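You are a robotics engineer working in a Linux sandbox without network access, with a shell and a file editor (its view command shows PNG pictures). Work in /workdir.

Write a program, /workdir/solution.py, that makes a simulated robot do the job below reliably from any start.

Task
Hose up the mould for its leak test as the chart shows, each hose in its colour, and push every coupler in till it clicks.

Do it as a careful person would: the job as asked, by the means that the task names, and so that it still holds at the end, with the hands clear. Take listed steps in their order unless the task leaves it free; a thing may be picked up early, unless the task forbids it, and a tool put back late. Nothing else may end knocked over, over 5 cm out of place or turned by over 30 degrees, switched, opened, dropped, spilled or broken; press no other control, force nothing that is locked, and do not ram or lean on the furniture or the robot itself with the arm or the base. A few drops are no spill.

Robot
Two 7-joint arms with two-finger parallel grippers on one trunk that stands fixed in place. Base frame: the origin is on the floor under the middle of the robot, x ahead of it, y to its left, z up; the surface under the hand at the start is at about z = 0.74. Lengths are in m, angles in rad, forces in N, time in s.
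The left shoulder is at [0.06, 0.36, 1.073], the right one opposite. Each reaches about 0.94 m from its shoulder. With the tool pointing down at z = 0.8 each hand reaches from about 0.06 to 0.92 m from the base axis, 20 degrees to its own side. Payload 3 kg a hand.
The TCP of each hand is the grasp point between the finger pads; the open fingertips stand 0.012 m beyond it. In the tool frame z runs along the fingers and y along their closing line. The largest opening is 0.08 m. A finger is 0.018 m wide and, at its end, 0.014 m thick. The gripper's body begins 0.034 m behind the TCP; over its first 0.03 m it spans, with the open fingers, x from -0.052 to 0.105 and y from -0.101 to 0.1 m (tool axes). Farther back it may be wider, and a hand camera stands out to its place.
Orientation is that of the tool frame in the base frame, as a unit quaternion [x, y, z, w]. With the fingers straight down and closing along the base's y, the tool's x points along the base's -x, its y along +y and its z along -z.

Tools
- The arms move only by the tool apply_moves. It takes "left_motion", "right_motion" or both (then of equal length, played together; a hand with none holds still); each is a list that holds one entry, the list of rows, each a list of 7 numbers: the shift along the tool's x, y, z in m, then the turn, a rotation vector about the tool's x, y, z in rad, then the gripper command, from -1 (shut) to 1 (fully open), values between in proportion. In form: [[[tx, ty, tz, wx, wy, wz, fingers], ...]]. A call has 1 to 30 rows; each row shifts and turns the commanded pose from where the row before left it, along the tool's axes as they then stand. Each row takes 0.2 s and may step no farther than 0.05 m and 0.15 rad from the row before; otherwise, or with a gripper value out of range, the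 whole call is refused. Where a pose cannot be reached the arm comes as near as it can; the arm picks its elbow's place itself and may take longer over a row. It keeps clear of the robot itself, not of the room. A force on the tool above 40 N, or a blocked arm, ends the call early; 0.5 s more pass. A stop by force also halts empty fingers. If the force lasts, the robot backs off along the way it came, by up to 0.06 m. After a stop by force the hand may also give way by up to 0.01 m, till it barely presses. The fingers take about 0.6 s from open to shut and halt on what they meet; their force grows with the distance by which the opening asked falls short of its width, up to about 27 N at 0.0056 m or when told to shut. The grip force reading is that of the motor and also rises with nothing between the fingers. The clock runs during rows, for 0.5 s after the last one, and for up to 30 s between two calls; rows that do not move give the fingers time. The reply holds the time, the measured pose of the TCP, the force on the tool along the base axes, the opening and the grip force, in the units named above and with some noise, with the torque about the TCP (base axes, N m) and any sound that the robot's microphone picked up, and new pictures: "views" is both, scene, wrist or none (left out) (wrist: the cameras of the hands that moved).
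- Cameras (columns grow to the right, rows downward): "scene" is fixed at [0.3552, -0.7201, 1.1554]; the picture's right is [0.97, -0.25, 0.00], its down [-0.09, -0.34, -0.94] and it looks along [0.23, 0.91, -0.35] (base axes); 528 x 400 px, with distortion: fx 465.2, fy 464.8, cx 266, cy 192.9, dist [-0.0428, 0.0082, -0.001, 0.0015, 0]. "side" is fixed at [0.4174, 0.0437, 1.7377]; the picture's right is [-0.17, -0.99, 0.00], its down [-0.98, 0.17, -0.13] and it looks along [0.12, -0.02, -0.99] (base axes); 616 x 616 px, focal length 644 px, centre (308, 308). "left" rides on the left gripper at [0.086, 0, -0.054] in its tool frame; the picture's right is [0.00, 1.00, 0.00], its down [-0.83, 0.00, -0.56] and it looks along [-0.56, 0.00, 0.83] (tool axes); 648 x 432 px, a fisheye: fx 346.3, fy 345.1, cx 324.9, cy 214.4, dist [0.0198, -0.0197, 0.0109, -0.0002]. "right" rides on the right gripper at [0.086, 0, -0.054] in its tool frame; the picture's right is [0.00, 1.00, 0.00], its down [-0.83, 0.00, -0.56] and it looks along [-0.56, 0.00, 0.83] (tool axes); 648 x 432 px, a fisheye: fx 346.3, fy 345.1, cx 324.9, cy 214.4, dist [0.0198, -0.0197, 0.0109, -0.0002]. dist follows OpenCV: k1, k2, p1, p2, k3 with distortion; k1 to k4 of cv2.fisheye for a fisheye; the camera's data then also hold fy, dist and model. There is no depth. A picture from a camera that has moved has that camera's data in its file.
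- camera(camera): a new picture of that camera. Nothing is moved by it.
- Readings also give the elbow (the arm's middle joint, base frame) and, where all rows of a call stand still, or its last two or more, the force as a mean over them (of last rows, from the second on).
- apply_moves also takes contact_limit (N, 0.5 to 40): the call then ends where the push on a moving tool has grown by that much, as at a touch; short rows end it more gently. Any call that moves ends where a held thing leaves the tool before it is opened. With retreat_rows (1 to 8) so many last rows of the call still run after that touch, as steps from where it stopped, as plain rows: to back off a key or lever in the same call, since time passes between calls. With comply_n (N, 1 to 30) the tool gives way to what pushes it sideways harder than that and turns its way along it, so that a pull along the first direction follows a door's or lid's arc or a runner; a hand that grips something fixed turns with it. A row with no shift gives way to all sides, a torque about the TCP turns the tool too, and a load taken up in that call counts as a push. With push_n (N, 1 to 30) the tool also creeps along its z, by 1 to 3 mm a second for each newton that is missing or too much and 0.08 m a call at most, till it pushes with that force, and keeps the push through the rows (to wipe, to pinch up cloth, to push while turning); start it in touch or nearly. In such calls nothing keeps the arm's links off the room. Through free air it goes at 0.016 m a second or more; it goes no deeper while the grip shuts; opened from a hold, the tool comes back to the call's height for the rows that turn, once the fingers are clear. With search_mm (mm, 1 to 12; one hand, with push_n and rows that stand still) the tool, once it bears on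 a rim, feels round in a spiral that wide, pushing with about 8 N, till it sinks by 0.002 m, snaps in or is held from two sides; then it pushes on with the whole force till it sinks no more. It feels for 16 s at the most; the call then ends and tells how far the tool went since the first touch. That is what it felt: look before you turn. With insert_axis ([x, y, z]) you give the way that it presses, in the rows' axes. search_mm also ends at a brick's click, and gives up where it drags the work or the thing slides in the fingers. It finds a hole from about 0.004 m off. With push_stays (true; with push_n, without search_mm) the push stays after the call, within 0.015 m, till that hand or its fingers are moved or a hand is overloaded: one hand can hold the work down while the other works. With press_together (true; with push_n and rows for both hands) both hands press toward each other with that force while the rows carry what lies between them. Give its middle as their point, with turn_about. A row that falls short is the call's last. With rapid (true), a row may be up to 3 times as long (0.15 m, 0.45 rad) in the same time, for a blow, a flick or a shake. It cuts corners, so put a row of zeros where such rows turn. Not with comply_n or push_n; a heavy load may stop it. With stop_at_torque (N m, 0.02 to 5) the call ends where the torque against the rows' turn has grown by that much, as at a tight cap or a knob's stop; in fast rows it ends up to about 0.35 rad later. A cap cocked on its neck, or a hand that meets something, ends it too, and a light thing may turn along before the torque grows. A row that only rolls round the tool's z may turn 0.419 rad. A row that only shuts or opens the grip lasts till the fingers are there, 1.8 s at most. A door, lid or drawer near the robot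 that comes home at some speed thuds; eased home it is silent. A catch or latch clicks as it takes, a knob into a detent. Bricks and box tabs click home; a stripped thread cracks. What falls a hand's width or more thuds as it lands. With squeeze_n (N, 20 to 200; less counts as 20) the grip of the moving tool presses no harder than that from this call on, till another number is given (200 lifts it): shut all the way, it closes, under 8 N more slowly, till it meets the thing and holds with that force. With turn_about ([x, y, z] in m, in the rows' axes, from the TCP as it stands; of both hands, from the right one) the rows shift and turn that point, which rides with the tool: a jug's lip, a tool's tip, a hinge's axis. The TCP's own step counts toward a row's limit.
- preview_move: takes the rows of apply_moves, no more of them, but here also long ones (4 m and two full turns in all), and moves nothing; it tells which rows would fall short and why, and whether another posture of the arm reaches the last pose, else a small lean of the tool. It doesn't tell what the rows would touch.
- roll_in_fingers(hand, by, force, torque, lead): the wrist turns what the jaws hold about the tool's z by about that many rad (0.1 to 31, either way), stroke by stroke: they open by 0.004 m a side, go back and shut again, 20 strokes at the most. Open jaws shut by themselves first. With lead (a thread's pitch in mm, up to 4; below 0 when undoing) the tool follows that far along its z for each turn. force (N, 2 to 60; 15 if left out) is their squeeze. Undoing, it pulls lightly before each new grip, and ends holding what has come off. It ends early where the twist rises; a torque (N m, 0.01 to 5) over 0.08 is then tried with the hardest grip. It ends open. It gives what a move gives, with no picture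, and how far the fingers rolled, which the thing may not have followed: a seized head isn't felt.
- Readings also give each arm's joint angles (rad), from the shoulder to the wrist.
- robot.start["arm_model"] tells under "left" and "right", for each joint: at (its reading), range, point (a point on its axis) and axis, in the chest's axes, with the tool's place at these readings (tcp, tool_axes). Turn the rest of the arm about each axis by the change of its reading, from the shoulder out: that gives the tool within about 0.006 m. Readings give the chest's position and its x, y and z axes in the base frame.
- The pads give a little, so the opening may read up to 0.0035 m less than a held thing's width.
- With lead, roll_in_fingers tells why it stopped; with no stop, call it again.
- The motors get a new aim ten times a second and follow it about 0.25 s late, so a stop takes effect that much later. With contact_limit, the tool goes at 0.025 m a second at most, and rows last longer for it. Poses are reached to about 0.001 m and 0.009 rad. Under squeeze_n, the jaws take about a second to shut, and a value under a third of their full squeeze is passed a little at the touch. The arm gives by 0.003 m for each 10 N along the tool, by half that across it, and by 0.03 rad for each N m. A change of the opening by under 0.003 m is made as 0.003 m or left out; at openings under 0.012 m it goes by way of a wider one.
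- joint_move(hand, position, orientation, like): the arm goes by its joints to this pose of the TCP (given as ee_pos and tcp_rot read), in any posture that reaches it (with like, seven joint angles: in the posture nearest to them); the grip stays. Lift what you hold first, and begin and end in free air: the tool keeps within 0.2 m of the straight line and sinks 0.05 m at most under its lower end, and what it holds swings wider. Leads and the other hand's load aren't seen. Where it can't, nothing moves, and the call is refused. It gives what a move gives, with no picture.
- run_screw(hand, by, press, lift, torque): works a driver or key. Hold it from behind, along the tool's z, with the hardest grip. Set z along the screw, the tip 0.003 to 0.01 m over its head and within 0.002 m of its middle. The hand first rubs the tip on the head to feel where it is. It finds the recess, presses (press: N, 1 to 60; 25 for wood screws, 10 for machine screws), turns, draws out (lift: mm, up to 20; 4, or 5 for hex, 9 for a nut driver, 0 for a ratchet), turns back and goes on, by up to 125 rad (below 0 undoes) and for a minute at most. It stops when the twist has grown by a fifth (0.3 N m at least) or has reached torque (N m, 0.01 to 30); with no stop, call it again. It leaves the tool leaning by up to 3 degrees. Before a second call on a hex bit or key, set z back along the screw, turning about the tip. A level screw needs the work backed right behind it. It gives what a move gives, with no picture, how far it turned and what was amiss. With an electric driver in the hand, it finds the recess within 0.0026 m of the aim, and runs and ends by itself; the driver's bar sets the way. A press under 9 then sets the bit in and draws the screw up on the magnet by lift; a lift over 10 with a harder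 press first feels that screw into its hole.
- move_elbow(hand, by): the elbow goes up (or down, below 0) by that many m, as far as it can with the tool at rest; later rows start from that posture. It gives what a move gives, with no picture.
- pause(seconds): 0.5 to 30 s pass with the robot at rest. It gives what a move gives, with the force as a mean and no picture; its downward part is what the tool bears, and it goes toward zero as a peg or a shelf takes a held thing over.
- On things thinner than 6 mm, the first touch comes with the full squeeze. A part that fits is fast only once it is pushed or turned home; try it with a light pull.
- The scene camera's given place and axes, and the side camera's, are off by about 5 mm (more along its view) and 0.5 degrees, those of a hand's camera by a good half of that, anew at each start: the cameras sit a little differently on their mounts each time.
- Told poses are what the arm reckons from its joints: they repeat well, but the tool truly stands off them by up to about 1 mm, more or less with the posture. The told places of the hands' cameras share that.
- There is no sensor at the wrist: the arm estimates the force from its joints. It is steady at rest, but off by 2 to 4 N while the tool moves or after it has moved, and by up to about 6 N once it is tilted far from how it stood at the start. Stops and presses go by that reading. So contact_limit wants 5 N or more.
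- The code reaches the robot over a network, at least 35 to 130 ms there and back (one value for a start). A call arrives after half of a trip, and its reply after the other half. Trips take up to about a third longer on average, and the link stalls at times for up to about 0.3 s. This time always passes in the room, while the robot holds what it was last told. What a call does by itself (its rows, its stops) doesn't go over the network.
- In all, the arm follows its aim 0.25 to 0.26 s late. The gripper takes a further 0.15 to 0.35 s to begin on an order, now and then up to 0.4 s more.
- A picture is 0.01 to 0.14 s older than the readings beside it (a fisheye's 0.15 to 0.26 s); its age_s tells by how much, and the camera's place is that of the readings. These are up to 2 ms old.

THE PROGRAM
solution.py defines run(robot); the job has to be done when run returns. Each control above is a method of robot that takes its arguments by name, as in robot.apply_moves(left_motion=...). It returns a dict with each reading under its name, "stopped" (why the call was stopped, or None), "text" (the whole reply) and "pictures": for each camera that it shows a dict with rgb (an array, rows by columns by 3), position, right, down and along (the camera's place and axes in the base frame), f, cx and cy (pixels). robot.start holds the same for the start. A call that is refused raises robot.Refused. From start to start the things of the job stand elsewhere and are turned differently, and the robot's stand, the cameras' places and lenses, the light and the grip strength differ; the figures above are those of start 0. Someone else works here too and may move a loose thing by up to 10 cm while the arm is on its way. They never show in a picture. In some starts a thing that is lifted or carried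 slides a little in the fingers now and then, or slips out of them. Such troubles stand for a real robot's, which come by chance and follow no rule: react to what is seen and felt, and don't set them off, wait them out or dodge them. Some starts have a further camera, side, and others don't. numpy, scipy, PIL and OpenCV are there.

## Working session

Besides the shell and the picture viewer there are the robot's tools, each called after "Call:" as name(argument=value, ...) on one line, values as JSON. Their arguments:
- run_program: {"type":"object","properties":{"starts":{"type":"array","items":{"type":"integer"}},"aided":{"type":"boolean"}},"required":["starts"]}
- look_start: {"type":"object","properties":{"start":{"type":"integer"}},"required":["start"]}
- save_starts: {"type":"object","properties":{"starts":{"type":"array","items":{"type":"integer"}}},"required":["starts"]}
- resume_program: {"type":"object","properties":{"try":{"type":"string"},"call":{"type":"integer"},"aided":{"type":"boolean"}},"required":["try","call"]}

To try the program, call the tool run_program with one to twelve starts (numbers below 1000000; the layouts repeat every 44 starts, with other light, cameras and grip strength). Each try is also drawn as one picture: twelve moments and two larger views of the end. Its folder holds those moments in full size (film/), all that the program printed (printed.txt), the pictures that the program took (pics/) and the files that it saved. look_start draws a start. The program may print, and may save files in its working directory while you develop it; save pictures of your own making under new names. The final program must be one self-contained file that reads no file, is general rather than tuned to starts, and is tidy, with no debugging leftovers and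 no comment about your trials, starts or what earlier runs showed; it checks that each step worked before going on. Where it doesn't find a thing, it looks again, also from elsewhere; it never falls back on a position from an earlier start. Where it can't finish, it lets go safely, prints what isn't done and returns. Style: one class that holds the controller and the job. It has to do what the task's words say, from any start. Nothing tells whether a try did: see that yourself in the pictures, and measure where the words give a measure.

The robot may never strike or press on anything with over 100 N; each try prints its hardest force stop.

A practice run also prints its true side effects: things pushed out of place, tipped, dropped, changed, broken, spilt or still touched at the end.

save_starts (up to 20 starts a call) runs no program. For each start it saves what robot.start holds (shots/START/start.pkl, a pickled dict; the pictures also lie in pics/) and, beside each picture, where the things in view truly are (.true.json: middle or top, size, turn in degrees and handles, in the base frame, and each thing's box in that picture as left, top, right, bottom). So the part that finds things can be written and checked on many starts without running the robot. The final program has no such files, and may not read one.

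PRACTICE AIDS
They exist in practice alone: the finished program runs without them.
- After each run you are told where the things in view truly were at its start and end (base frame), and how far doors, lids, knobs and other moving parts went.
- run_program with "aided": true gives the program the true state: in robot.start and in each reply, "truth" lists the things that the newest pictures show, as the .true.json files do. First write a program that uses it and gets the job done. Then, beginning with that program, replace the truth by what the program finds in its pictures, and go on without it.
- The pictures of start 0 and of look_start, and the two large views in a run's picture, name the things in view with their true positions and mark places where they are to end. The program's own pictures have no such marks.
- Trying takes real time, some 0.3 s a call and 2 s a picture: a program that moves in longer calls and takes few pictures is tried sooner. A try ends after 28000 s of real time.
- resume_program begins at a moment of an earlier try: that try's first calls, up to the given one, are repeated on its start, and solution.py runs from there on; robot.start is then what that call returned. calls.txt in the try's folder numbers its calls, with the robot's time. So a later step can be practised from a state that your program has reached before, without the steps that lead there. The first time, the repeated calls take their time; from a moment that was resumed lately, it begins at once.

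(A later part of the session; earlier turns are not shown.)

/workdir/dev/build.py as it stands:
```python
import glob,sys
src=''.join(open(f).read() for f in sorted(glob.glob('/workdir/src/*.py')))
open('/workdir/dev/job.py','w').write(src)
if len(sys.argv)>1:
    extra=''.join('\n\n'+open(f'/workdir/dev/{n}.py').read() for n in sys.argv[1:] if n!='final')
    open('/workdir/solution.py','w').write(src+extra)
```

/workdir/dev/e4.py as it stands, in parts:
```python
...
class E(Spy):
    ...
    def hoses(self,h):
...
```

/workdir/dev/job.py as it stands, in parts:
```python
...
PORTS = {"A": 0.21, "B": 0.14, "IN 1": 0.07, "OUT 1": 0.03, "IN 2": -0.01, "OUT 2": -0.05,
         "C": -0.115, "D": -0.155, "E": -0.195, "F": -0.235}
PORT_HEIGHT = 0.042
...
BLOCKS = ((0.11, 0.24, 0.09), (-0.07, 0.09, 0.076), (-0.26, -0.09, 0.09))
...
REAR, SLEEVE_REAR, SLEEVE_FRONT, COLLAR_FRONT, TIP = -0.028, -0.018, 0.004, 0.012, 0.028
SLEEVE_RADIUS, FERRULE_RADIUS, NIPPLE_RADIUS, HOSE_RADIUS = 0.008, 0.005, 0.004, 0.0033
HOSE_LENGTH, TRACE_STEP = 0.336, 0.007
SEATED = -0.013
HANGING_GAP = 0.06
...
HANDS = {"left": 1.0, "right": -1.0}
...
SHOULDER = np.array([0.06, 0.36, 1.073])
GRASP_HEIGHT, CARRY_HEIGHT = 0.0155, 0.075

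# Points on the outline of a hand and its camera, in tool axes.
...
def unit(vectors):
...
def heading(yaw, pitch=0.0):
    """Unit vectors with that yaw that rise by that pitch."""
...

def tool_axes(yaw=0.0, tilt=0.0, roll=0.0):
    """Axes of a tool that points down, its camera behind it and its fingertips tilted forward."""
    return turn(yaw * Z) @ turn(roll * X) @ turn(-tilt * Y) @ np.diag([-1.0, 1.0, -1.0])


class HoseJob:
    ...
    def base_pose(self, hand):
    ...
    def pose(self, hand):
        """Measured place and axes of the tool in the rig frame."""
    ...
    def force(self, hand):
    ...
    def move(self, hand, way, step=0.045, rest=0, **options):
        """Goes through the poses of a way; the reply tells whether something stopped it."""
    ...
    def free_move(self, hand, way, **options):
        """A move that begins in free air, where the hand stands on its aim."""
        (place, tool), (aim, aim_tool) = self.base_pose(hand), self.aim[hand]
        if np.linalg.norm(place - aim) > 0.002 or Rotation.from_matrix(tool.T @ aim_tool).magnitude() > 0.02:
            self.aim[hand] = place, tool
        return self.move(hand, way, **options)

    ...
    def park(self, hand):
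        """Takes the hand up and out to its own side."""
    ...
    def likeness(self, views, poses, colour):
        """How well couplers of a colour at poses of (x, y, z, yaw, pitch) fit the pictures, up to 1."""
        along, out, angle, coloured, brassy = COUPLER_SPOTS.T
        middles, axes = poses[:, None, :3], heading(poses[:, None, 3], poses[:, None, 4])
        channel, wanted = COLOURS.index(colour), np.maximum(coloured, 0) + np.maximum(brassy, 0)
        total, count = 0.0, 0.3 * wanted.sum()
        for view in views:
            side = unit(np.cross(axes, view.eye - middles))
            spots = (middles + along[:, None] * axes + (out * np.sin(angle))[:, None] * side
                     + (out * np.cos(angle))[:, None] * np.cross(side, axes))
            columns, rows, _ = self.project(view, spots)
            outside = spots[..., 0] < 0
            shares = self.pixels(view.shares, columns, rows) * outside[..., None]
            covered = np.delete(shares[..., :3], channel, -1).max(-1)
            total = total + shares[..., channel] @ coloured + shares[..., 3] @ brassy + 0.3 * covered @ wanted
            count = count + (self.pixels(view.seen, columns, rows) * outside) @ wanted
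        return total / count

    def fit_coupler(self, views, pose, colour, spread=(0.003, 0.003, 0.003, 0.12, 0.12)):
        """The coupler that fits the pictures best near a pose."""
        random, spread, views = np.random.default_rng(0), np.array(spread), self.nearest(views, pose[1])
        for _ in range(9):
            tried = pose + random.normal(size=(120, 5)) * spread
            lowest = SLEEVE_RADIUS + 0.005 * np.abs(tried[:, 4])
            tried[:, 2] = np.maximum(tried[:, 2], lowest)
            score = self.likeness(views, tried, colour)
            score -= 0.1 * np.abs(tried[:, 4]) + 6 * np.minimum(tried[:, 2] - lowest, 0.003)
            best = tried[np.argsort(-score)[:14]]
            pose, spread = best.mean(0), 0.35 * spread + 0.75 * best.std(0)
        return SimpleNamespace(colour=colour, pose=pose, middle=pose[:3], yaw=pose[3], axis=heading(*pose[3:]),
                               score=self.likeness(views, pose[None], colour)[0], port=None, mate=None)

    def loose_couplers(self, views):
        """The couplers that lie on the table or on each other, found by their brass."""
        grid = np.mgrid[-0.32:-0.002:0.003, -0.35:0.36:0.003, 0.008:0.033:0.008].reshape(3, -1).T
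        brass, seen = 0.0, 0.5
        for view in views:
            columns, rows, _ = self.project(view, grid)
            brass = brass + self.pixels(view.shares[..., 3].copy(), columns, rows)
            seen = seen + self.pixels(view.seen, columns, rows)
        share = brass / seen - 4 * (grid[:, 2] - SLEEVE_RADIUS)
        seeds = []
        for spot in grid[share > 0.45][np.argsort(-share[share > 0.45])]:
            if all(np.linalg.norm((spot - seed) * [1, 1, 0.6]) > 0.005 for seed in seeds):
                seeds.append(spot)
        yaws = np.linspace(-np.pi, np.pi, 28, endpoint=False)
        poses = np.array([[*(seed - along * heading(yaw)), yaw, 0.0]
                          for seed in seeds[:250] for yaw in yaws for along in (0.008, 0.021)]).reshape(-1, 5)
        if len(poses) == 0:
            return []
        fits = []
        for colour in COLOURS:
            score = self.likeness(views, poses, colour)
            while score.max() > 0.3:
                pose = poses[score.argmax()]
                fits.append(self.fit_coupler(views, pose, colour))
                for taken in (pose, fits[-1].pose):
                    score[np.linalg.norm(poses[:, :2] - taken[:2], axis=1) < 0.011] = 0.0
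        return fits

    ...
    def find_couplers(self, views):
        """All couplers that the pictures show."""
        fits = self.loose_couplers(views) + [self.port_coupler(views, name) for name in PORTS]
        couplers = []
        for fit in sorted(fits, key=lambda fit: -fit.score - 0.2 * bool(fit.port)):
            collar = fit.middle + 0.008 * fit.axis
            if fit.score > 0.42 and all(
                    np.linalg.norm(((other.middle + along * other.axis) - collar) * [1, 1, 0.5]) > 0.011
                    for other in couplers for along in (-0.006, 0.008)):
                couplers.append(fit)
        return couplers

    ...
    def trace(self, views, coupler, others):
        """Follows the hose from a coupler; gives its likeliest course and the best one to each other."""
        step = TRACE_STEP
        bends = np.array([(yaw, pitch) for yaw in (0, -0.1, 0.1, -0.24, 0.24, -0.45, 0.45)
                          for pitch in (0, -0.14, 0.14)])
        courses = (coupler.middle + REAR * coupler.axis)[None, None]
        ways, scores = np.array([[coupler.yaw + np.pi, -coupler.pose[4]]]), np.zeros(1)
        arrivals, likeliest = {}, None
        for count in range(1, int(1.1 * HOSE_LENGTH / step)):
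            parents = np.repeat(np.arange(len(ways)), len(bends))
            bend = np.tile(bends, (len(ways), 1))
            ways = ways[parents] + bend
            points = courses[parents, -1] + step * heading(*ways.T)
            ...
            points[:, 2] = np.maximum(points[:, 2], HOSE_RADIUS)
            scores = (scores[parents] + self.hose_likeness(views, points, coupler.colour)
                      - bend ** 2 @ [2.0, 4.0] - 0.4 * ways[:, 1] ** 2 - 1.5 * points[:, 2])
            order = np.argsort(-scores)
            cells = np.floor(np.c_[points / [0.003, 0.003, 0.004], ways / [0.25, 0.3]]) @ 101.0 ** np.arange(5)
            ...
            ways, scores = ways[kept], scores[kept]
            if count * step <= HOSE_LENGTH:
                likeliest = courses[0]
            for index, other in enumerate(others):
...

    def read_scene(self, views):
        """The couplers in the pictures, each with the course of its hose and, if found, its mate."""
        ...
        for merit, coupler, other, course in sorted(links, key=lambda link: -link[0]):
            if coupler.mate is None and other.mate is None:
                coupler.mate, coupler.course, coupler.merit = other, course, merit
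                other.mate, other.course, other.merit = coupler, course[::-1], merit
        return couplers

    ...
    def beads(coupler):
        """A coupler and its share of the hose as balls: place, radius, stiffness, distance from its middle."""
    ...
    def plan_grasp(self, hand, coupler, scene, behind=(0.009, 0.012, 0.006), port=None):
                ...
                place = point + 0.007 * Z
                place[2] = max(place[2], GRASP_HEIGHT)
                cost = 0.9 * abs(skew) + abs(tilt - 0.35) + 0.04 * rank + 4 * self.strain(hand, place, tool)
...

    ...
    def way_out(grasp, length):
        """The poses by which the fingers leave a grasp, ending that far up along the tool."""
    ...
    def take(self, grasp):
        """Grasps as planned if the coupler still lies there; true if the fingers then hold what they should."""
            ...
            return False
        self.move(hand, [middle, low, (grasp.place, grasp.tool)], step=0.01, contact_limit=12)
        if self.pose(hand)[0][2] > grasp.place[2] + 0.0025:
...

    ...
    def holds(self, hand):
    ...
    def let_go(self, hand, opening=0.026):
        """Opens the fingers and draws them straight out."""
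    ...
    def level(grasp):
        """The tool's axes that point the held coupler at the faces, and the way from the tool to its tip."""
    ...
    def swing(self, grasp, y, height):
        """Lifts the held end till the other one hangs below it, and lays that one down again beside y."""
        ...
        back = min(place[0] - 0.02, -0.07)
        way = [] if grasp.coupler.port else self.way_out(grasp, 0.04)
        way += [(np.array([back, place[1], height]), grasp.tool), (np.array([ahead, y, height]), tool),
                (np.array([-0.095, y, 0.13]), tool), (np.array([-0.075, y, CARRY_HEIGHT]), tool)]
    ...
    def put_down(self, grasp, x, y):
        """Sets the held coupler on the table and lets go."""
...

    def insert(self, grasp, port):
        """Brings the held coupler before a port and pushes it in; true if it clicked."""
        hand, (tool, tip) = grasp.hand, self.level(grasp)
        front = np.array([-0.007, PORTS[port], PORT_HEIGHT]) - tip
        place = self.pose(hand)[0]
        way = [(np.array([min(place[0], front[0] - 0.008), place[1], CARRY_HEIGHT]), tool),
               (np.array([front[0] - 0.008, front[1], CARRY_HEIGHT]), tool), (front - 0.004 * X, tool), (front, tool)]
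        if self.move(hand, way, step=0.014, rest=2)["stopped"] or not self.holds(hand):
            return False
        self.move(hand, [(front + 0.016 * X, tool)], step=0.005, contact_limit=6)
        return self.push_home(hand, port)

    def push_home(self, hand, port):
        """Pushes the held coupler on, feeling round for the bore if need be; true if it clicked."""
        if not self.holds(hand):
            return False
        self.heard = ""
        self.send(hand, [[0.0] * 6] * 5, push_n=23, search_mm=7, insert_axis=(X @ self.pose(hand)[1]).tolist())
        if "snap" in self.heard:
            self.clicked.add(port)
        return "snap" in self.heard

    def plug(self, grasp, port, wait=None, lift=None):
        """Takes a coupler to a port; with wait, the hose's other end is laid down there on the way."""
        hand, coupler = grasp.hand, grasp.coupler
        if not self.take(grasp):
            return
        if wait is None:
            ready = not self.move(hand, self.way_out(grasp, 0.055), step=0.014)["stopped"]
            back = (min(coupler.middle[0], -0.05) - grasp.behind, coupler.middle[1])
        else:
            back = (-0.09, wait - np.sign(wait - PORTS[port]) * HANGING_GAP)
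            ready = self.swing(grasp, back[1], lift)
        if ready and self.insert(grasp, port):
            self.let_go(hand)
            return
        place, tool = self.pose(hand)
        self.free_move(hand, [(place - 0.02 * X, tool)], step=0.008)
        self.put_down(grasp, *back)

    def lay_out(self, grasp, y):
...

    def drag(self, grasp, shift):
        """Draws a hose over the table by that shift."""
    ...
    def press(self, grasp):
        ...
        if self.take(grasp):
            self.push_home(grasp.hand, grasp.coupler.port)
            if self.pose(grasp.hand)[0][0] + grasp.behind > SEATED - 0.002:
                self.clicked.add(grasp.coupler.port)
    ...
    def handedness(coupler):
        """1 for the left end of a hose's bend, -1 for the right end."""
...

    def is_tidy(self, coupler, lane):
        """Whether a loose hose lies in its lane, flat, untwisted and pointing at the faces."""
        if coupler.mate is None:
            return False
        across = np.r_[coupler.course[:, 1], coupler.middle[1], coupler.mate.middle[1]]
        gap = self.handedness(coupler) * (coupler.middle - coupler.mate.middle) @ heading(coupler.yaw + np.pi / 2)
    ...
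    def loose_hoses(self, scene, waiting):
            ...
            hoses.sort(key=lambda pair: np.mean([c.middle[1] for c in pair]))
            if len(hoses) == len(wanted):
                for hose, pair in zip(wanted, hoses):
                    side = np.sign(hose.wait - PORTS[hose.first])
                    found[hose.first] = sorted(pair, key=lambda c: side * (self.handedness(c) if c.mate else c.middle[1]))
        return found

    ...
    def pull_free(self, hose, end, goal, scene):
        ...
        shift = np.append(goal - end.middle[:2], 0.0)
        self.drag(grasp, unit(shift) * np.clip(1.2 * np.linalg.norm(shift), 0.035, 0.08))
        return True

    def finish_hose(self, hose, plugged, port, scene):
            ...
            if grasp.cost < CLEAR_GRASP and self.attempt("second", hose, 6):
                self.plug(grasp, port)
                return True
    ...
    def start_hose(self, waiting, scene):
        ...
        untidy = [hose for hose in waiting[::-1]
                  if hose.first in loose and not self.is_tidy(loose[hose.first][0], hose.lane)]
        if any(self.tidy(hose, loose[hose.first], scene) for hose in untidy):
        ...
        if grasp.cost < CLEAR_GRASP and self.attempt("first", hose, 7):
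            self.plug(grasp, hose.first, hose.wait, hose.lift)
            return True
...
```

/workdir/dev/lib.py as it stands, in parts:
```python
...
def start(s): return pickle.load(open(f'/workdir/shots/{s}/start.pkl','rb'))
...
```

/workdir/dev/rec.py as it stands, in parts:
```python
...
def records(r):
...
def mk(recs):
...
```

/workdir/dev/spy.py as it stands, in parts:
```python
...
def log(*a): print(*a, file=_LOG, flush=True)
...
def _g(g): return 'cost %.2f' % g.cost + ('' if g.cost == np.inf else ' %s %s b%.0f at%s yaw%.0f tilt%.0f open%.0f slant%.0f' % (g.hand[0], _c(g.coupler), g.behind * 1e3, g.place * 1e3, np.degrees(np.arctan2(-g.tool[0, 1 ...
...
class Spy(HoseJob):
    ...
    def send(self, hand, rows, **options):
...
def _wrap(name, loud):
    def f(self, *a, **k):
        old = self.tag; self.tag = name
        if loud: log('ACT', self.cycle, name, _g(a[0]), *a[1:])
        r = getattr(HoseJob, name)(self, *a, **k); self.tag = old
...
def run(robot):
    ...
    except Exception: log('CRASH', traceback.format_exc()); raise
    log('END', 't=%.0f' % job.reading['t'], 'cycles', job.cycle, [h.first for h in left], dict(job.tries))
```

```bash
cd /workdir && python3 - <<'E'
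def sub(f,a,b):
    s=open(f).read();assert s.count(a)==1,(f,a,s.count(a));open(f,'w').write(s.replace(a,b))
H,M,S,P,A,J=['src/'+n+'.py' for n in ('00_head','20_move','50_see','60_plan','70_act','80_job')]
sub(H,"GRASP_HEIGHT, CARRY_HEIGHT = 0.0155, 0.075\n","""GRASP_HEIGHT, CARRY_HEIGHT, HANGING_HEIGHT = 0.0165, 0.075, 0.33

# Pitches and yaws, in turn, by which a coupler that binds in its bore is rocked under the push.
ROCKING = np.radians([(0, 0), (2, 0), (4, 0), (6.5, 0), (1, 0), (-2, 0), (-4.5, 0), (0, 2), (2.5, 2), (2.5, -2), (0, -2)])
""")
sub(H,'''def tool_axes(''','''def within_blocks(points, margin=0.0):
    """Whether points lie in, or within a margin of, the row of blocks."""
    return ((points[..., 0] > -margin) & (points[..., 1] > BLOCKS[-1][0] - margin)
            & (points[..., 1] < BLOCKS[0][1] + margin))


def tool_axes(''')
sub(M,'''        """A move that begins in free air, where the hand stands on its aim."""
        (place, tool), (aim, aim_tool) = self.base_pose(hand), self.aim[hand]
        if np.linalg.norm(place - aim) > 0.002 or Rotation.from_matrix(tool.T @ aim_tool).magnitude() > 0.02:
            self.aim[hand] = place, tool
''','''        """A move that begins at rest in free air, and so is reckoned from the measured pose."""
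        self.aim[hand] = self.base_pose(hand)
''')
sub(S,"outside = spots[..., 0] < 0","outside = ~within_blocks(spots)")
sub(S,'''        return SimpleNamespace(colour=colour, pose=pose, middle=pose[:3], yaw=pose[3], axis=heading(*pose[3:]),
                               score=self.likeness(views, pose[None], colour)[0], port=None, mate=None)''',
'''        score = self.likeness(views, pose[None], colour)[0]
        if pose[2] < SLEEVE_RADIUS + 0.003:
            # Flat on the table a coupler can only dip, and light from above makes its tip seem higher.
            pose[4] = min(1.3 * (pose[4] - 0.01), 0.0)
        return SimpleNamespace(colour=colour, pose=pose, middle=pose[:3], yaw=pose[3], axis=heading(*pose[3:]),
                               score=score, port=None, mate=None)''')
sub(S,'''        grid = np.mgrid[-0.32:-0.002:0.003, -0.35:0.36:0.003, 0.008:0.033:0.008].reshape(3, -1).T
''','''        grid = np.mgrid[-0.32:0.07:0.003, -0.35:0.36:0.003, 0.008:0.033:0.008].reshape(3, -1).T
        grid = grid[~within_blocks(grid, 0.002)]
''')
sub(S,'''            if fit.score > 0.42 and all(''','''            if fit.score > 0.42 and not within_blocks(fit.middle) and all(''')
sub(S,'''        """Follows the hose from a coupler; gives its likeliest course and the best one to each other."""''',
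'''        """Follows the hose from a coupler; gives its likeliest course and the best one to each other.

        The course is None where no hose leaves the coupler.
        """''')
sub(S,'''            if count * step <= HOSE_LENGTH:
''','''            if count == 12 and scores[0] < -0.4 * count and not coupler.port:
                return None, {}
            if count * step <= HOSE_LENGTH:
''')
sub(S,'''            if coupler.mate is None and other.mate is None:''','''            if coupler.mate is None and other.mate is None and other.course is not None:''')
sub(S,'''                other.mate, other.course, other.merit = coupler, course[::-1], merit
        return couplers''','''                other.mate, other.course, other.merit = coupler, course[::-1], merit
        return [coupler for coupler in couplers if coupler.course is not None]''')
sub(P,"place[2] = max(place[2], GRASP_HEIGHT)","place[2] = max(place[2], GRASP_HEIGHT - 0.001 * (distance > -REAR))")
sub(A,"self.move(hand, [middle, low, (grasp.place, grasp.tool)], step=0.01, contact_limit=12)","self.free_move(hand, [middle, low, (grasp.place, grasp.tool)], step=0.01, contact_limit=12)")
s=open(A).read()
a=s.index("    def insert(");b=s.index("    def drag(")
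s=s[:a]+'''    def insert(self, grasp, port):
        """Brings the held coupler before a port and pushes it in; true if it clicked."""
        hand, (tool, tip) = grasp.hand, self.level(grasp)
        front = np.array([-0.008, PORTS[port], PORT_HEIGHT]) - tip
        place = self.pose(hand)[0]
        way = [(np.array([min(place[0], front[0] - 0.007), place[1], CARRY_HEIGHT]), tool),
               (np.array([front[0] - 0.007, front[1], CARRY_HEIGHT]), tool), (front - 0.003 * X, tool)]
        if self.move(hand, way, step=0.014, rest=2)["stopped"]:
            return False
        for rise in (0.0, 0.003, -0.003):
            if not self.holds(hand):
                break
            self.free_move(hand, [(front + rise * Z + ahead * X, tool) for ahead in (0.0, 0.018)],
                           step=0.005, contact_limit=7)
            if self.push_home(grasp, port):
                return True
            place, turned = self.pose(hand)
            self.free_move(hand, [(np.array([front[0], *place[1:]]), turned), (front - 0.003 * X, tool)],
                           step=0.008, rest=2)
        return False

    def depth(self, grasp):
        """How far the held coupler's tip is past the faces."""
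        return self.pose(grasp.hand)[0][0] + grasp.behind + TIP

    def push_home(self, grasp, port):
        """Feels for the bore if need be, then pushes and rocks the held coupler; true if it clicked."""
        hand, still, leaning = grasp.hand, [[0.0] * 6], np.zeros(2)
        self.heard = ""
        if self.holds(hand) and self.depth(grasp) < 0.005:
            self.send(hand, still * 5, push_n=23, search_mm=7, insert_axis=self.pose(hand)[1][0].tolist())
        for lean in ROCKING:
            if "snap" in self.heard or not self.holds(hand) or not 0.004 < self.depth(grasp) < 0.021:
                break
            (pitch, yaw), leaning = lean - leaning, lean
            place, tool = self.pose(hand)
            spin = np.array([0.0, -pitch, yaw]) @ tool
            pivot = (np.array([0.005, PORTS[port], PORT_HEIGHT]) - place) @ tool
            self.send(hand, [[0.0, 0.0, 0.0, *(spin / 3)]] * 3 + still * 3, push_n=23,
                      insert_axis=tool[0].tolist(), turn_about=pivot.tolist())
        place, tool = self.pose(hand)
        if self.force(hand)[0] < -8:
            self.move(hand, [(place + 0.00012 * self.force(hand)[0] * X, tool)])
        if "snap" in self.heard:
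            self.clicked.add(port)
        return "snap" in self.heard

    def plug(self, grasp, port, hose):
        """Takes a coupler to a port of its hose; if the other end is loose too, it is laid down to wait."""
        hand, coupler = grasp.hand, grasp.coupler
        first = not (coupler.mate and coupler.mate.port) and port == hose.first
        if not self.take(grasp):
            return
        if first:
            ready = self.swing(grasp, hose.wait - np.sign(hose.wait - PORTS[port]) * HANGING_GAP, hose.lift)
        else:
            ready = not self.move(hand, self.way_out(grasp, 0.055), step=0.014)["stopped"]
        if ready and self.insert(grasp, port):
            self.let_go(hand)
        elif first and self.holds(hand):
            self.swing(grasp, hose.spot, HANGING_HEIGHT)
            self.put_down(grasp, -0.1, hose.spot)
        else:
            self.put_down(grasp, min(coupler.middle[0], -0.06) - grasp.behind, coupler.middle[1])

    def lay_out(self, grasp, y):
        """Takes a hose by one end, lifts it clear of the others and lays it down with that end at y."""
        if self.take(grasp):
            place, tool = self.pose(grasp.hand)
            if grasp.coupler.port:
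                self.move(grasp.hand, [(place - 0.03 * X, tool)], step=0.005)
                self.clicked.discard(grasp.coupler.port)
            self.swing(grasp, y, HANGING_HEIGHT)
            self.put_down(grasp, -0.1, y)

'''+s[b:]
open(A,'w').write(s)
sub(A,'''        way = [] if grasp.coupler.port else self.way_out(grasp, 0.04)
''','''        way = self.way_out(grasp, 0.04) if np.linalg.norm(place - grasp.place) < 0.01 else []
''')
sub(A,'''            self.push_home(grasp.hand, grasp.coupler.port)
            if self.pose(grasp.hand)[0][0] + grasp.behind > SEATED - 0.002:''','''            self.push_home(grasp, grasp.coupler.port)
            if self.depth(grasp) > SEATED + TIP - 0.002:''')
sub(J,"self.plug(grasp, port)","self.plug(grasp, port, hose)")
sub(J,"self.plug(grasp, hose.first, hose.wait, hose.lift)","self.plug(grasp, hose.first, hose)")
sub(J,'''    def is_tidy(self, coupler, lane):
        """Whether a loose hose lies in its lane, flat, untwisted and pointing at the faces."""
        if coupler.mate is None:
            return False
''','''    def is_tidy(self, coupler, lane, scene):
        """Whether a loose hose lies in its lane, untwisted, across no other and pointing at the faces."""
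        if coupler.mate is None:
            return False
        own = cKDTree(np.r_[self.beads(coupler), self.beads(coupler.mate)][:, :2])
        for other in scene:
            loose = other.mate and not other.port and not other.mate.port
            if loose and coupler is not other and coupler is not other.mate:
                if own.query(self.beads(other)[:, :2])[0].min() < 0.003:
                    return False
''')
sub(J,"self.is_tidy(loose[hose.first][0], hose.lane)","self.is_tidy(loose[hose.first][0], hose.lane, scene)")
sub(J,'''            if len(hoses) == len(wanted):
                for hose, pair in zip(wanted, hoses):
                    side = np.sign(hose.wait - PORTS[hose.first])
                    found[hose.first] = sorted(pair, key=lambda c: side * (self.handedness(c) if c.mate else c.middle[1]))
''','''            if len(hoses) == 1:
                wanted.sort(key=lambda hose: abs(hose.spot - hoses[0][0].middle[1]))
            for hose, pair in zip(wanted, hoses):
                side = np.sign(hose.wait - PORTS[hose.first])
                found[hose.first] = sorted(pair, key=lambda c: side * (self.handedness(c) if c.mate else c.middle[1]))
''')
sub(J,'''        self.drag(grasp, unit(shift) * np.clip(1.2 * np.linalg.norm(shift), 0.035, 0.08))
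''','''        shift = unit(shift) * np.clip(1.2 * np.linalg.norm(shift), 0.035, 0.08)
        self.drag(grasp, np.clip(grasp.place + shift, [-0.27, -0.265, 0], [-0.04, 0.3, 1]) - grasp.place)
''')
s=open('dev/spy.py').read()
s=s.replace("log('ACT', self.cycle, name, _g(a[0]), *a[1:])","log('ACT', self.cycle, name, _g(a[0]), a[1] * 1e3 if name == 'drag' else a[1] if len(a) > 1 else '')")
s=s.replace("[h.first for h in left], dict(job.tries))","[h.first for h in left], ' '.join('%s%s:%d' % (k[0][0], k[1], n) for k, n in job.tries.items() if n > (k[0] in ('first', 'second'))))")
open('dev/spy.py','w').write(s)
E
cat > dev/sum.py <<'E'
import sys,re,glob
for d in sorted(glob.glob('/workdir/runs/'+sys.argv[1]),key=lambda d:int(d.split('start')[-1])):
    try: L=open(d+'/log.txt').read().split('\n')
    except FileNotFoundError: print(d,'nolog');continue
    o=[];last=''
    for l in L:
        if l.startswith('SURVEY'):
            if last=='S': o.append('.')
            last='S'
        if l.startswith('ACT'):
            last='A';w=l.split();c=re.search(r' [lr] (\w\w\w)',l).group(1);c={'bla':'k','blu':'b','red':'r'}[c];rocks=0
            o.append(' '+(re.search(r'slant-?\d+ (.*)',l).group(1).replace(' ','') if w[2]=='plug' else w[2][0]+w[1]+c))
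        elif ' push_home ' in l and l.startswith('   '): o.append("'")
        elif 'FAILED' in l: o.append('!'+l.split()[1][0])
        elif 'there False' in l: o.append('?')
        if 'FORCE40' in l: o.append('*F40*')
        if 'STOP:' in l: o.append('*stop*')
        if l.startswith('   ') and re.search(r'thud|pop|crack',l): o.append('*'+re.search(r'thud|pop|crack',l).group(0)+'*')
        if l.startswith('END'): o.append('  => '+' '.join(l.split()[1:l.split().index([x for x in l.split() if x.endswith(']')][0])+1]))
        if l.startswith('CRASH'): o.append(' CRASH')
    print(d.split('start')[-1]+':',''.join(o))
E
python3 dev/build.py spy; python3 dev/sum.py '013_*'; cd dev; python3 - <<'E'
from rec import *
import time
R=records('/workdir/runs/014_start2')
for cy in (1,5,7):
    j,V=mk([x for x in R if x['tag']=='survey' and x['cycle']==cy]);t=time.time();C=j.read_scene(V)
    print(time.time()-t,[(c.colour[:3],(c.middle[:2]*1e3).round().tolist(),bool(c.mate)) for c in C])
E
```

```text
0:  l1r l2r D-0.2250.15' E'!p!i E'!p!i E'!p!i E'!p!i E' F-0.080.15' OUT2' C0.030.15' IN2' A0.110.15' IN1'!p!i IN1' OUT10.140.33' B'  => t=936 cycles 18 []
1:  l1r*stop*!s l2r l3b l4r D-0.2250.15' E'!p!i E' F-0.080.15' OUT2' C0.030.15' IN2' A0.110.15' IN1' OUT10.140.33' B'  => t=851 cycles 16 []
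3:  l1b l2r l3k D-0.2250.15' E'!p!i E' F-0.080.15' OUT2' C0.030.15' IN2' A0.110.15' IN1' OUT10.140.33' B'!p!i*thud* B'  => t=868 cycles 16 []
5:  l1r l2b l3r D-0.2250.15' E'!p!i E'!p!i E'!p!i E'!p!i E' F-0.080.15' OUT2' C0.030.15' IN2' A0.110.15'!p!i A0.110.15' IN1'!p!i IN1'!p!i IN1' OUT10.140.33'!p!i d20r. d22r d23r d24r l25r OUT10.140.33' B'!p!i B'  => t=1517 cycles 29 []
5.318853855133057 [('red', [-90.0, -77.0], True), ('red', [-78.0, -118.0], True), ('blu', [-152.0, 122.0], True), ('bla', [-150.0, -186.0], True), ('blu', [-139.0, 106.0], True), ('bla', [-137.0, -225.0], True), ('blu', [-78.0, -4.0], True), ('blu', [-79.0, -27.0], True), ('red', [11.0, 269.0], True), ('red', [-6.0, 308.0], True)]
5.161542892456055 [('red', [-90.0, -78.0], True), ('red', [-78.0, -118.0], True), ('blu', [-101.0, 176.0], True), ('blu', [-119.0, -6.0], True), ('blu', [-89.0, 115.0], True), ('blu', [-103.0, 10.0], True), ('bla', [-12.0, -155.0], True), ('red', [12.0, 269.0], True), ('bla', [-28.0, -231.0], True), ('red', [-4.0, 308.0], True)]
5.249884128570557 [('red', [-90.0, -77.0], True), ('red', [-78.0, -118.0], True), ('blu', [-118.0, -7.0], True), ('blu', [-102.0, 10.0], True), ('blu', [-102.0, 176.0], True), ('blu', [-89.0, 115.0], True), ('bla', [-12.0, -195.0], True), ('red', [11.0, 269.0], True), ('red', [-5.0, 308.0], True), ('bla', [-12.0, -155.0], True)]
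```

```bash
cd /workdir && grep -B2 -A3 "STOP:" runs/013_start1/log.txt | cut -c1-220; grep -B6 -A1 "thud" runs/013_start3/log.txt | cut -c1-200
```

```text
    31 t=76 take l [-96.  214.4  15.4] F [-0.8  1.6  0.1] w30.0  
    32 t=78 take l [-96.1 214.5  15.3] F [-0.8  1.6 -0.1] w15.0  
    33 t=80 swing l [-110.2  219.4   71.3] F [ 0.   0.9 -0.8] w0.0 STOP:stopped in row 5 (left hand): the held thing left the tool; the commanded pose is now the measured one 
  FAILED swing
    34 t=81 let_go l [-110.   219.5   71.5] F [ 0.2  0.9 -1. ] w26.0  
    35 t=82 let_go l [-132.9  230.3  136.1] F [ 0.1  1.2 -1.1] w26.0  
  FAILED insert
    298 t=787 plug l [-44.8 139.8  49.2] F [ 1.2  0.  -0. ] w14.9  
    299 t=789 put_down l [-76.6 159.7  75. ] F [ 2.8 -0.8 -0.3] w14.9  
    300 t=792 put_down l [-77.  158.8  15.9] F [ 0.6 -0.1  0.5] w14.9  
    301 t=793 let_go l [-77.  158.8  15.9] F [0.3 0.  0.6] w25.7  
    302 t=794 let_go l [-104.7  159.4   79.9] F [ 0.7  0.9 -0.3] w26.1  
    303 t=797 park l [-340.6  419.2  280.1] F [ 1.6 -0.7 -0.1] w25.7  thud
SURVEY 15 call 313 t=819 10 F=OUT 2[-12 -12 s0.67 0.72 m0.55] | E=D[-13 -12 s0.50 0.57 m0.10] | C=IN 2[-10 -10 s0.69 0.66 m0.48] | red@OUT 1(-10,30,42 y0 p0 s0.69)~red(-62,145,11 y32 p-14 s0.79)m0.58 
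```

Call:
run_program(starts=[2,4,6,7,8,9,13,21])

```text
start 2: the simulator could not run this start; take another

start 4: the program ran to its end; ended at 889 s after 359 calls; force stops 0; side effects: none; picture: runs/016_start4/film.png
truly, at the start (base frame, m): blue hose middle [0.595, 0.071, 0.746]; blue coupler middle [0.68, 0.143, 0.748], turned -61.0 degrees; blue coupler middle [0.703, 0.104, 0.748], turned -62.0 degrees; blue hose middle [0.55, 0.244, 0.744]; blue coupler middle [0.662, 0.248, 0.748], turned -99.0 degrees; blue coupler middle [0.655, 0.207, 0.748], turned -99.0 degrees; red hose middle [0.561, 0.329, 0.744]; red coupler middle [0.659, 0.38, 0.748], turned -74.0 degrees; red coupler middle [0.671, 0.34, 0.748], turned -74.0 degrees; red hose middle [0.532, 0.069, 0.751]; red coupler middle [0.637, 0.041, 0.749], turned -116.0 degrees; red coupler middle [0.628, 0.016, 0.749], turned -110.0 degrees; black hose middle [0.552, -0.151, 0.744]; black coupler middle [0.641, -0.105, 0.748], turned -75.0 degrees; black coupler middle [0.652, -0.146, 0.748], turned -75.0 degrees; locating ring middle [0.525, 0.48, 0.745], turned -90.0 degrees
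truly, at the end (base frame, m): blue hose middle [0.621, 0.036, 0.769]; blue coupler middle [0.728, 0.09, 0.782], turned -90.0 degrees; blue coupler middle [0.728, -0.015, 0.782], turned -90.0 degrees; blue hose middle [0.624, 0.241, 0.767]; blue coupler middle [0.728, 0.31, 0.782], turned -90.0 degrees; blue coupler middle [0.728, 0.17, 0.782], turned -90.0 degrees; red hose middle [0.621, 0.185, 0.77]; red coupler middle [0.728, 0.24, 0.782], turned -90.0 degrees; red coupler middle [0.728, 0.13, 0.782], turned -90.0 degrees; red hose middle [0.629, -0.042, 0.769]; red coupler middle [0.728, 0.05, 0.782], turned -89.0 degrees; red coupler middle [0.728, -0.134, 0.782], turned -91.0 degrees; black hose middle [0.632, -0.073, 0.766]; black coupler middle [0.728, -0.055, 0.782], turned -90.0 degrees; black coupler middle [0.728, -0.095, 0.782], turned -90.0 degrees; locating ring middle [0.525, 0.48, 0.745], turned -90.0 degrees

start 6: the program ran to its end; ended at 783 s after 318 calls; force stops 0; side effects: none; picture: runs/016_start6/film.png
truly, at the start (base frame, m): blue hose middle [0.526, 0.076, 0.744]; blue coupler middle [0.621, 0.135, 0.748], turned -69.0 degrees; blue coupler middle [0.636, 0.095, 0.748], turned -69.0 degrees; blue hose middle [0.466, 0.21, 0.744]; blue coupler middle [0.572, 0.243, 0.748], turned -83.0 degrees; blue coupler middle [0.577, 0.201, 0.748], turned -83.0 degrees; red hose middle [0.491, 0.285, 0.744]; red coupler middle [0.585, 0.343, 0.748], turned -69.0 degrees; red coupler middle [0.6, 0.304, 0.748], turned -69.0 degrees; red hose middle [0.506, -0.032, 0.744]; red coupler middle [0.611, 0.008, 0.748], turned -79.0 degrees; red coupler middle [0.616, -0.032, 0.748], turned -78.0 degrees; black hose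 middle [0.608, -0.054, 0.755]; black coupler middle [0.667, -0.132, 0.749], turned -155.0 degrees; black coupler middle [0.646, -0.145, 0.748], turned -146.0 degrees; return spring middle [0.555, 0.485, 0.75], turned -90.0 degrees
truly, at the end (base frame, m): blue hose middle [0.571, 0.036, 0.771]; blue coupler middle [0.678, 0.09, 0.782], turned -90.0 degrees; blue coupler middle [0.678, -0.015, 0.782], turned -90.0 degrees; blue hose middle [0.573, 0.239, 0.766]; blue coupler middle [0.677, 0.31, 0.782], turned -89.0 degrees; blue coupler middle [0.678, 0.17, 0.782], turned -90.0 degrees; red hose middle [0.571, 0.184, 0.769]; red coupler middle [0.678, 0.24, 0.781], turned -90.0 degrees; red coupler middle [0.678, 0.13, 0.782], turned -90.0 degrees; red hose middle [0.579, -0.043, 0.771]; red coupler middle [0.678, 0.05, 0.782], turned -89.0 degrees; red coupler middle [0.678, -0.135, 0.782], turned -91.0 degrees; black hose middle [0.582, -0.074, 0.768]; black coupler middle [0.678, -0.055, 0.782], turned -90.0 degrees; black coupler middle [0.678, -0.095, 0.782], turned -90.0 degrees; locating ring middle [0.475, 0.48, 0.745], turned -90.0 degrees

start 7: the program ran to its end; ended at 1276 s after 499 calls; force stops 0; side effects: none; picture: runs/016_start7/film.png
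truly, at the start (base frame, m): blue hose middle [0.628, 0.013, 0.744]; blue coupler middle [0.722, 0.073, 0.748], turned -68.0 degrees; blue coupler middle [0.737, 0.034, 0.748], turned -68.0 degrees; blue hose middle [0.56, 0.137, 0.744]; blue coupler middle [0.669, 0.156, 0.748], turned -91.0 degrees; blue coupler middle [0.669, 0.114, 0.748], turned -91.0 degrees; red hose middle [0.627, 0.23, 0.744]; red coupler middle [0.724, 0.284, 0.748], turned -72.0 degrees; red coupler middle [0.737, 0.244, 0.748], turned -72.0 degrees; red hose middle [0.572, -0.101, 0.751]; red coupler middle [0.65, -0.029, 0.748], turned 138.0 degrees; red coupler middle [0.672, -0.066, 0.748], turned 106.0 degrees; black hose middle [0.597, -0.096, 0.748]; black coupler middle [0.691, -0.132, 0.748], turned -124.0 degrees; black coupler middle [0.662, -0.173, 0.748], turned -126.0 degrees; locating ring middle [0.575, 0.43, 0.745], turned -90.0 degrees
truly, at the end (base frame, m): blue hose middle [0.671, -0.014, 0.772]; blue coupler middle [0.778, 0.04, 0.782], turned -90.0 degrees; blue coupler middle [0.778, -0.065, 0.782], turned -90.0 degrees; blue hose middle [0.674, 0.189, 0.767]; blue coupler middle [0.778, 0.26, 0.782], turned -90.0 degrees; blue coupler middle [0.778, 0.12, 0.782], turned -90.0 degrees; red hose middle [0.671, 0.135, 0.77]; red coupler middle [0.778, 0.19, 0.782], turned -90.0 degrees; red coupler middle [0.778, 0.08, 0.782], turned -90.0 degrees; red hose middle [0.679, -0.092, 0.774]; red coupler middle [0.778, -0.185, 0.782], turned 89.0 degrees; red coupler middle [0.778, -0.001, 0.782], turned 91.0 degrees; black hose middle [0.682, -0.125, 0.767]; black coupler middle [0.778, -0.105, 0.782], turned -90.0 degrees; black coupler middle [0.778, -0.145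, 0.782], turned -89.0 degrees; locating ring middle [0.575, 0.43, 0.745], turned -90.0 degrees

start 8: the program ran to its end; ended at 1222 s after 466 calls; force stops 0; side effects: none; picture: runs/016_start8/film.png
truly, at the start (base frame, m): blue hose middle [0.584, 0.038, 0.75]; blue coupler middle [0.693, 0.063, 0.748], turned -88.0 degrees; blue coupler middle [0.693, 0.032, 0.749], turned -81.0 degrees; blue hose middle [0.616, 0.178, 0.744]; blue coupler middle [0.726, 0.195, 0.748], turned -92.0 degrees; blue coupler middle [0.725, 0.153, 0.748], turned -92.0 degrees; red hose middle [0.518, 0.242, 0.744]; red coupler middle [0.627, 0.263, 0.748], turned -90.0 degrees; red coupler middle [0.627, 0.221, 0.748], turned -90.0 degrees; red hose middle [0.615, 0.005, 0.748]; red coupler middle [0.707, -0.052, 0.748], turned 64.0 degrees; red coupler middle [0.684, -0.074, 0.75], turned 33.0 degrees; black hose middle [0.585, -0.153, 0.744]; black coupler middle [0.684, -0.166, 0.748], turned -110.0 degrees; black coupler middle [0.67, -0.205, 0.748], turned -109.0 degrees; locating ring middle [0.575, 0.43, 0.745], turned -90.0 degrees
truly, at the end (base frame, m): blue hose middle [0.671, -0.014, 0.767]; blue coupler middle [0.778, 0.04, 0.781], turned -90.0 degrees; blue coupler middle [0.778, -0.065, 0.782], turned -90.0 degrees; blue hose middle [0.674, 0.191, 0.768]; blue coupler middle [0.778, 0.26, 0.782], turned -90.0 degrees; blue coupler middle [0.778, 0.121, 0.782], turned -91.0 degrees; red hose middle [0.671, 0.135, 0.769]; red coupler middle [0.778, 0.19, 0.781], turned -90.0 degrees; red coupler middle [0.777, 0.08, 0.781], turned -90.0 degrees; red hose middle [0.591, 0.334, 0.748]; red coupler middle [0.664, 0.412, 0.749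], turned 144.0 degrees; red coupler middle [0.679, 0.393, 0.75], turned 116.0 degrees; black hose middle [0.681, -0.125, 0.773]; black coupler middle [0.778, -0.105, 0.782], turned -90.0 degrees; black coupler middle [0.778, -0.145, 0.782], turned -90.0 degrees; locating ring middle [0.575, 0.43, 0.745], turned -90.0 degrees

start 9: the program ran to its end; ended at 1007 s after 391 calls; force stops 0; side effects: none; picture: runs/016_start9/film.png
truly, at the start (base frame, m): blue hose middle [0.607, 0.029, 0.744]; blue coupler middle [0.714, 0.061, 0.748], turned -84.0 degrees; blue coupler middle [0.718, 0.019, 0.748], turned -84.0 degrees; blue hose middle [0.623, 0.163, 0.744]; blue coupler middle [0.735, 0.159, 0.748], turned -103.0 degrees; blue coupler middle [0.725, 0.118, 0.748], turned -103.0 degrees; red hose middle [0.638, 0.318, 0.744]; red coupler middle [0.749, 0.314, 0.748], turned -103.0 degrees; red coupler middle [0.739, 0.273, 0.748], turned -103.0 degrees; red hose middle [0.642, -0.132, 0.754]; red coupler middle [0.733, -0.073, 0.748], turned 131.0 degrees; red coupler middle [0.741, -0.095, 0.749], turned 102.0 degrees; black hose middle [0.561, -0.117, 0.748]; black coupler middle [0.655, -0.146, 0.749], turned -118.0 degrees; black coupler middle [0.646, -0.167, 0.748], turned -109.0 degrees; locating ring middle [0.575, 0.43, 0.745], turned -90.0 degrees
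truly, at the end (base frame, m): blue hose middle [0.67, -0.014, 0.772]; blue coupler middle [0.778, 0.04, 0.781], turned -90.0 degrees; blue coupler middle [0.778, -0.065, 0.782], turned -90.0 degrees; blue hose middle [0.674, 0.19, 0.767]; blue coupler middle [0.778, 0.26, 0.782], turned -89.0 degrees; blue coupler middle [0.778, 0.12, 0.782], turned -90.0 degrees; red hose middle [0.671, 0.134, 0.771]; red coupler middle [0.778, 0.19, 0.782], turned -89.0 degrees; red coupler middle [0.778, 0.08, 0.782], turned -90.0 degrees; red hose middle [0.678, -0.092, 0.775]; red coupler middle [0.778, -0.184, 0.782], turned 88.0 degrees; red coupler middle [0.778, -0.001, 0.782], turned 91.0 degrees; black hose middle [0.682, -0.124, 0.769]; black coupler middle [0.778, -0.105, 0.782], turned -90.0 degrees; black coupler middle [0.778, -0.145, 0.782], turned -90.0 degrees; locating ring middle [0.575, 0.43, 0.745], turned -90.0 degrees

start 13: the program ran to its end; ended at 1386 s after 543 calls; force stops 1, the hardest at 40 N; side effects: none; picture: runs/016_start13/film.png
truly, at the start (base frame, m): blue hose middle [0.63, 0.126, 0.748]; blue coupler middle [0.73, 0.083, 0.749], turned -123.0 degrees; blue coupler middle [0.721, 0.06, 0.748], turned -117.0 degrees; blue hose middle [0.608, 0.151, 0.754]; blue coupler middle [0.683, 0.226, 0.749], turned 143.0 degrees; blue coupler middle [0.7, 0.209, 0.748], turned 115.0 degrees; red hose middle [0.64, 0.401, 0.744]; red coupler middle [0.744, 0.363, 0.748], turned -121.0 degrees; red coupler middle [0.722, 0.327, 0.748], turned -121.0 degrees; red hose middle [0.634, -0.009, 0.744]; red coupler middle [0.741, 0.017, 0.748], turned -87.0 degrees; red coupler middle [0.744, -0.025, 0.748], turned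 -87.0 degrees; black hose middle [0.638, -0.126, 0.744]; black coupler middle [0.721, -0.071, 0.748], turned -69.0 degrees; black coupler middle [0.737, -0.11, 0.748], turned -69.0 degrees; locating ring middle [0.575, 0.48, 0.745], turned -90.0 degrees
truly, at the end (base frame, m): blue hose middle [0.671, 0.036, 0.769]; blue coupler middle [0.778, 0.09, 0.782], turned -90.0 degrees; blue coupler middle [0.778, -0.015, 0.782], turned -90.0 degrees; blue hose middle [0.599, 0.232, 0.749]; blue coupler middle [0.683, 0.296, 0.75], turned 135.0 degrees; blue coupler middle [0.697, 0.277, 0.749], turned 106.0 degrees; red hose middle [0.671, 0.184, 0.769]; red coupler middle [0.778, 0.24, 0.782], turned -90.0 degrees; red coupler middle [0.778, 0.13, 0.782], turned -90.0 degrees; red hose middle [0.679, -0.043, 0.77]; red coupler middle [0.778, 0.05, 0.782], turned -89.0 degrees; red coupler middle [0.778, -0.135, 0.782], turned -91.0 degrees; black hose middle [0.682, -0.074, 0.767]; black coupler middle [0.778, -0.055, 0.782], turned -90.0 degrees; black coupler middle [0.778, -0.095, 0.782], turned -90.0 degrees; locating ring middle [0.565, 0.499, 0.745], turned -106.0 degrees

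start 21: the simulator could not run this start; take another
```

```bash
cd /workdir; ls runs | tail -9; ls runs/016_start2 runs/016_start21 2>&1 | head -20; python3 dev/sum.py '016_*'
```

```text
015_start5
016_start13
016_start2
016_start21
016_start4
016_start6
016_start7
016_start8
016_start9
runs/016_start2:
log.txt
pics
printed.txt
solution.py
views.pkl

runs/016_start21:
log.txt
pics
printed.txt
solution.py
views.pkl
2:  l1r l2r d3b l4b l5b l6b d7b d8b D'' E' F'' OUT2''. d14b d15b. d17b.... d22b d23b l24r l25r A'' IN1'' OUT1'!p'!p'!p!i OUT1'!p'!p'!p!i OUT1'!p'!p'!p!i
4:  l1r l2b l3b l4b d5r l6r D'' E' F'''''' OUT2' C'' IN2'' A'' IN1' OUT1'' B''  => t=889 cycles 17 []
6:  l1r l2b l3r l4k D'' E'' F' OUT2'' C' IN2'' A'' IN1'' OUT1'' B''  => t=783 cycles 15 []
7:  l1r l2b l3r l4r d5k l6r d7k d8k d9k D'' E'' F' OUT2'''''' C'!p'!p'!p!i l15b C'!p'!p'!p!i C' IN2'' A'' IN1'' OUT1''''' B''  => t=1276 cycles 23 []
8:  l1r l2b l3b l4b d5r d6r d7r d8r d9r D' E'.... d16r l17r l18b C' IN2'' A'''''' IN1' OUT1'' B''  => t=1222 cycles 25 ['F']
9:  l1b d2r l3r*thud* l4r l5r l6k D'' E'' F'' OUT2' C'' IN2''''''''''''' A'' IN1' l15r OUT1''''''' B'  => t=1007 cycles 18 []
13:  l1r l2r d3b l4b l5b l6b d7b d8b d9b d10b D'' E' F'' OUT2' C'''''' IN2''........ d25r d26r d27r*F40* l28r OUT1'' B'  => t=1386 cycles 31 ['A']
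21:  l1b d2r l3b d4r d5r l6r l7r l8r D'' E*stop* E*stop* E'' F'' OUT2''!p''!p'''''''''''''!p!i OUT2'' C'' IN2' A' IN1' OUT1'!p'!p'!p!i OUT1'!p'!p'!p!i OUT1'!p'!p'!p!i OUT1'!p'!p'!p!i OUT1'!p'!p'!p!i OUT1'!p'!p
```

```bash
cd /workdir && grep RIG runs/016_start2/log.txt runs/016_start21/log.txt| grep " 7 "; tail -n 26 runs/016_start2/log.txt | cut -c1-330; cat runs/016_start2/printed.txt | tail -5; echo; grep SURVEY runs/016_start21/log.txt | tail -1 | cut -c1-400; tail -n 16 runs/016_start21/log.txt | cut -c1-200; tail -5 runs/016_start21/printed.txt
```

```text
runs/016_start2/log.txt:RIG left 7 43 [789.6 -50.8 740.4] [ 1.9  1.  -0.5  6.7  7.5 -0.4]
runs/016_start2/log.txt:RIG right 7 62 [789.1 -51.7 741.1] [ 1.4 -1.5  4.8  4.  -0.3 -0.8]
runs/016_start21/log.txt:RIG left 7 39 [739.  -99.5 738.6] [ 1.4 -1.1 -2.9 -5.1  0.8  2.7]
runs/016_start21/log.txt:RIG right 7 63 [ 742.  -100.6  741.4] [-0.9 -2.  -3.3  1.8 -7.1 -0.9]
    563 t=1530 take l [-123.   251.5   88.7] F [ 1.  -0.9 -3.3] w30.4   
  there True [ 1.1 -0.6  0. ] 0.58
    564 t=1534 take l [-99.7 250.5  16.1] F [ 0.8 -0.2 -0.5] w30.4   
    565 t=1535 take l [-99.6 250.5  16.3] F [ 0.9 -0.1 -0.5] w14.5   
    566 t=1542 swing l [-21.   78.8 328.1] F [-1.8 -1.5 -1.7] w14.5   
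    567 t=1546 swing l [-75.9  79.2  74.2] F [-0.5 -1.4 -1.5] w14.5   
    568 t=1547 insert l [-55.   34.7  74.2] F [-0.1  0.1 -3.5] w14.5   
    569 t=1548 insert l [-54.8  34.1  72.9] F [ 0.5  0.4 -3.7] w14.5   
    570 t=1561 push_home l [-54.6  35.3  73.8] F [-0.1 -0.9 -2.6] w14.5   
  FAILED push_home
    571 t=1562 insert l [-54.6  35.3  73.8] F [-0.  -0.9 -2.7] w14.5   
    572 t=1562 insert l [-54.4  35.2  72.5] F [-0.9 -1.1 -2.2] w14.5   
    573 t=1575 push_home l [-53.3  35.6  72.3] F [-0.5 -1.3 -2.5] w14.5   
  FAILED push_home
    574 t=1576 insert l [-53.3  35.6  72.3] F [-0.5 -1.2 -2.5] w14.5   
    575 t=1577 insert l [-53.3  35.6  71.3] F [-0.8 -0.8 -3.4] w14.5   
    576 t=1589 push_home l [-51.8  36.3  71.2] F [-0.3 -1.2 -3.3] w14.5   
  FAILED push_home
    577 t=1590 insert l [-51.8  36.3  71.2] F [-0.3 -1.2 -3.2] w14.5   
  FAILED insert
    578 t=1597 swing l [-32.1 256.2 335.1] F [-0.3 -2.2 -3.7] w14.5   
    579 t=1600 swing l [-79.8 256.7  96.8] F [-1.  -0.8 -2. ] w14.5   
    580 t=1602 put_down l [-99.5 250.3  74.8] F [ 0.3 -0.9 -2. ] w14.5   
    581 t=1605 put_down l [-99.6 249.9  16.5] F [-0.2 -0.5 -1.5] w14.5   
    582 t=1606 let_go l [-99.6 250.   16.5] F [-0.2 -0.5 -1.3] w26.4   
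    583 t=1607 let_go l [-123.2  250.1   82.6] F [-1.3 -0.5 -1.4] w26.4   

SURVEY 25 call 585 t=1591 10 F=OUT 2[-12 -11 s0.75 0.69 m0.58] | E=D[-12 -12 s0.53 0.56 m0.10] | C=IN 2[-10 -11 s0.69 0.61 m0.49] | IN 1=A[-10 -10 s0.70 0.65 m0.46] | red(-103,208,8 y-37 p-1 s0.69)~red(-90,251,8 y1 p0 s0.84)m0.60
    586 t=1597 take l [-124.9  250.8   85.4] F [1.  0.9 1.8] w24.6   
  there True [ 2.1 -1.   0. ] 0.55
    587 t=1600 take l [-98.9 251.   16.8] F [0.2 0.7 2.2] w24.6   
    588 t=1601 take l [-98.4 250.9  16.9] F [0.2 0.5 1.6] w14.3   
    589 t=1608 swing l [-21.4  83.6 329.6] F [0.2 2.3 0.1] w14.3   
    590 t=1612 swing l [-76.7  83.8  75.2] F [1.3 1.  0.3] w14.3   
    591 t=1613 insert l [-59.7  47.7  75.4] F [ 1.5 -0.1  0.5] w14.3   
    592 t=1614 insert l [-60.6  47.4  74.5] F [1.7 0.  0.4] w14.3   
    593 t=1626 push_home l [-59.2  47.9  74.5] F [ 0.8 -0.7 -0.1] w14.6   
  FAILED push_home
    594 t=1627 insert l [-59.2  47.9  74.5] F [ 0.8 -0.7 -0.1] w14.6   
    595 t=1628 insert l [-59.2  47.9  74.5] F [ 0.8 -0.7 -0.1] w14.6   
    596 t=1640 push_home l [-58.   48.3  74.4] F [ 0.7 -0.5 -0.2] w14.6   
  FAILED push_home
    597 t=1641 insert l [-58.   48.3  74.4] F [ 0.7 -0.5 -0.2] w14.6   
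    598 t=1642 insert l [-58.   48.3  74.4] F [ 0.6 -0.5 -0.2] w14.6   
```

```bash
cd /workdir && cat > dev/x2.py <<'E'
def run(robot):
    job = Spy(robot); job.tag = 'cal'
    job.frame = dict.fromkeys(HANDS, (np.array([.74, -.1, .74]), np.eye(3)))
    for h in HANDS: job.park(h)
    T = tool_axes(0, .35)
    print(np.round([j['range'] for j in robot.start['arm_model']['left']['joints']], 2).tolist() if 'joints' in robot.start['arm_model']['left'] else robot.start['arm_model']['left'])
    for p in ([-.1, .25, .1], [-.12, .25, .33], [-.02, .08, .33], [-.075, .08, .075], [-.052, .03, .075], [-.048, .03, .05]):
        r = job.free_move('left', [(np.array(p), T)], step=.018)
        print(job.pose('left')[0] * 1e3, r['left_joint angles'], r['left_elbow'], r['stopped'])
    print(list(r.keys())); print(r['text'][-420:])
E
python3 dev/build.py spy x2
```

```text
(no output)
```

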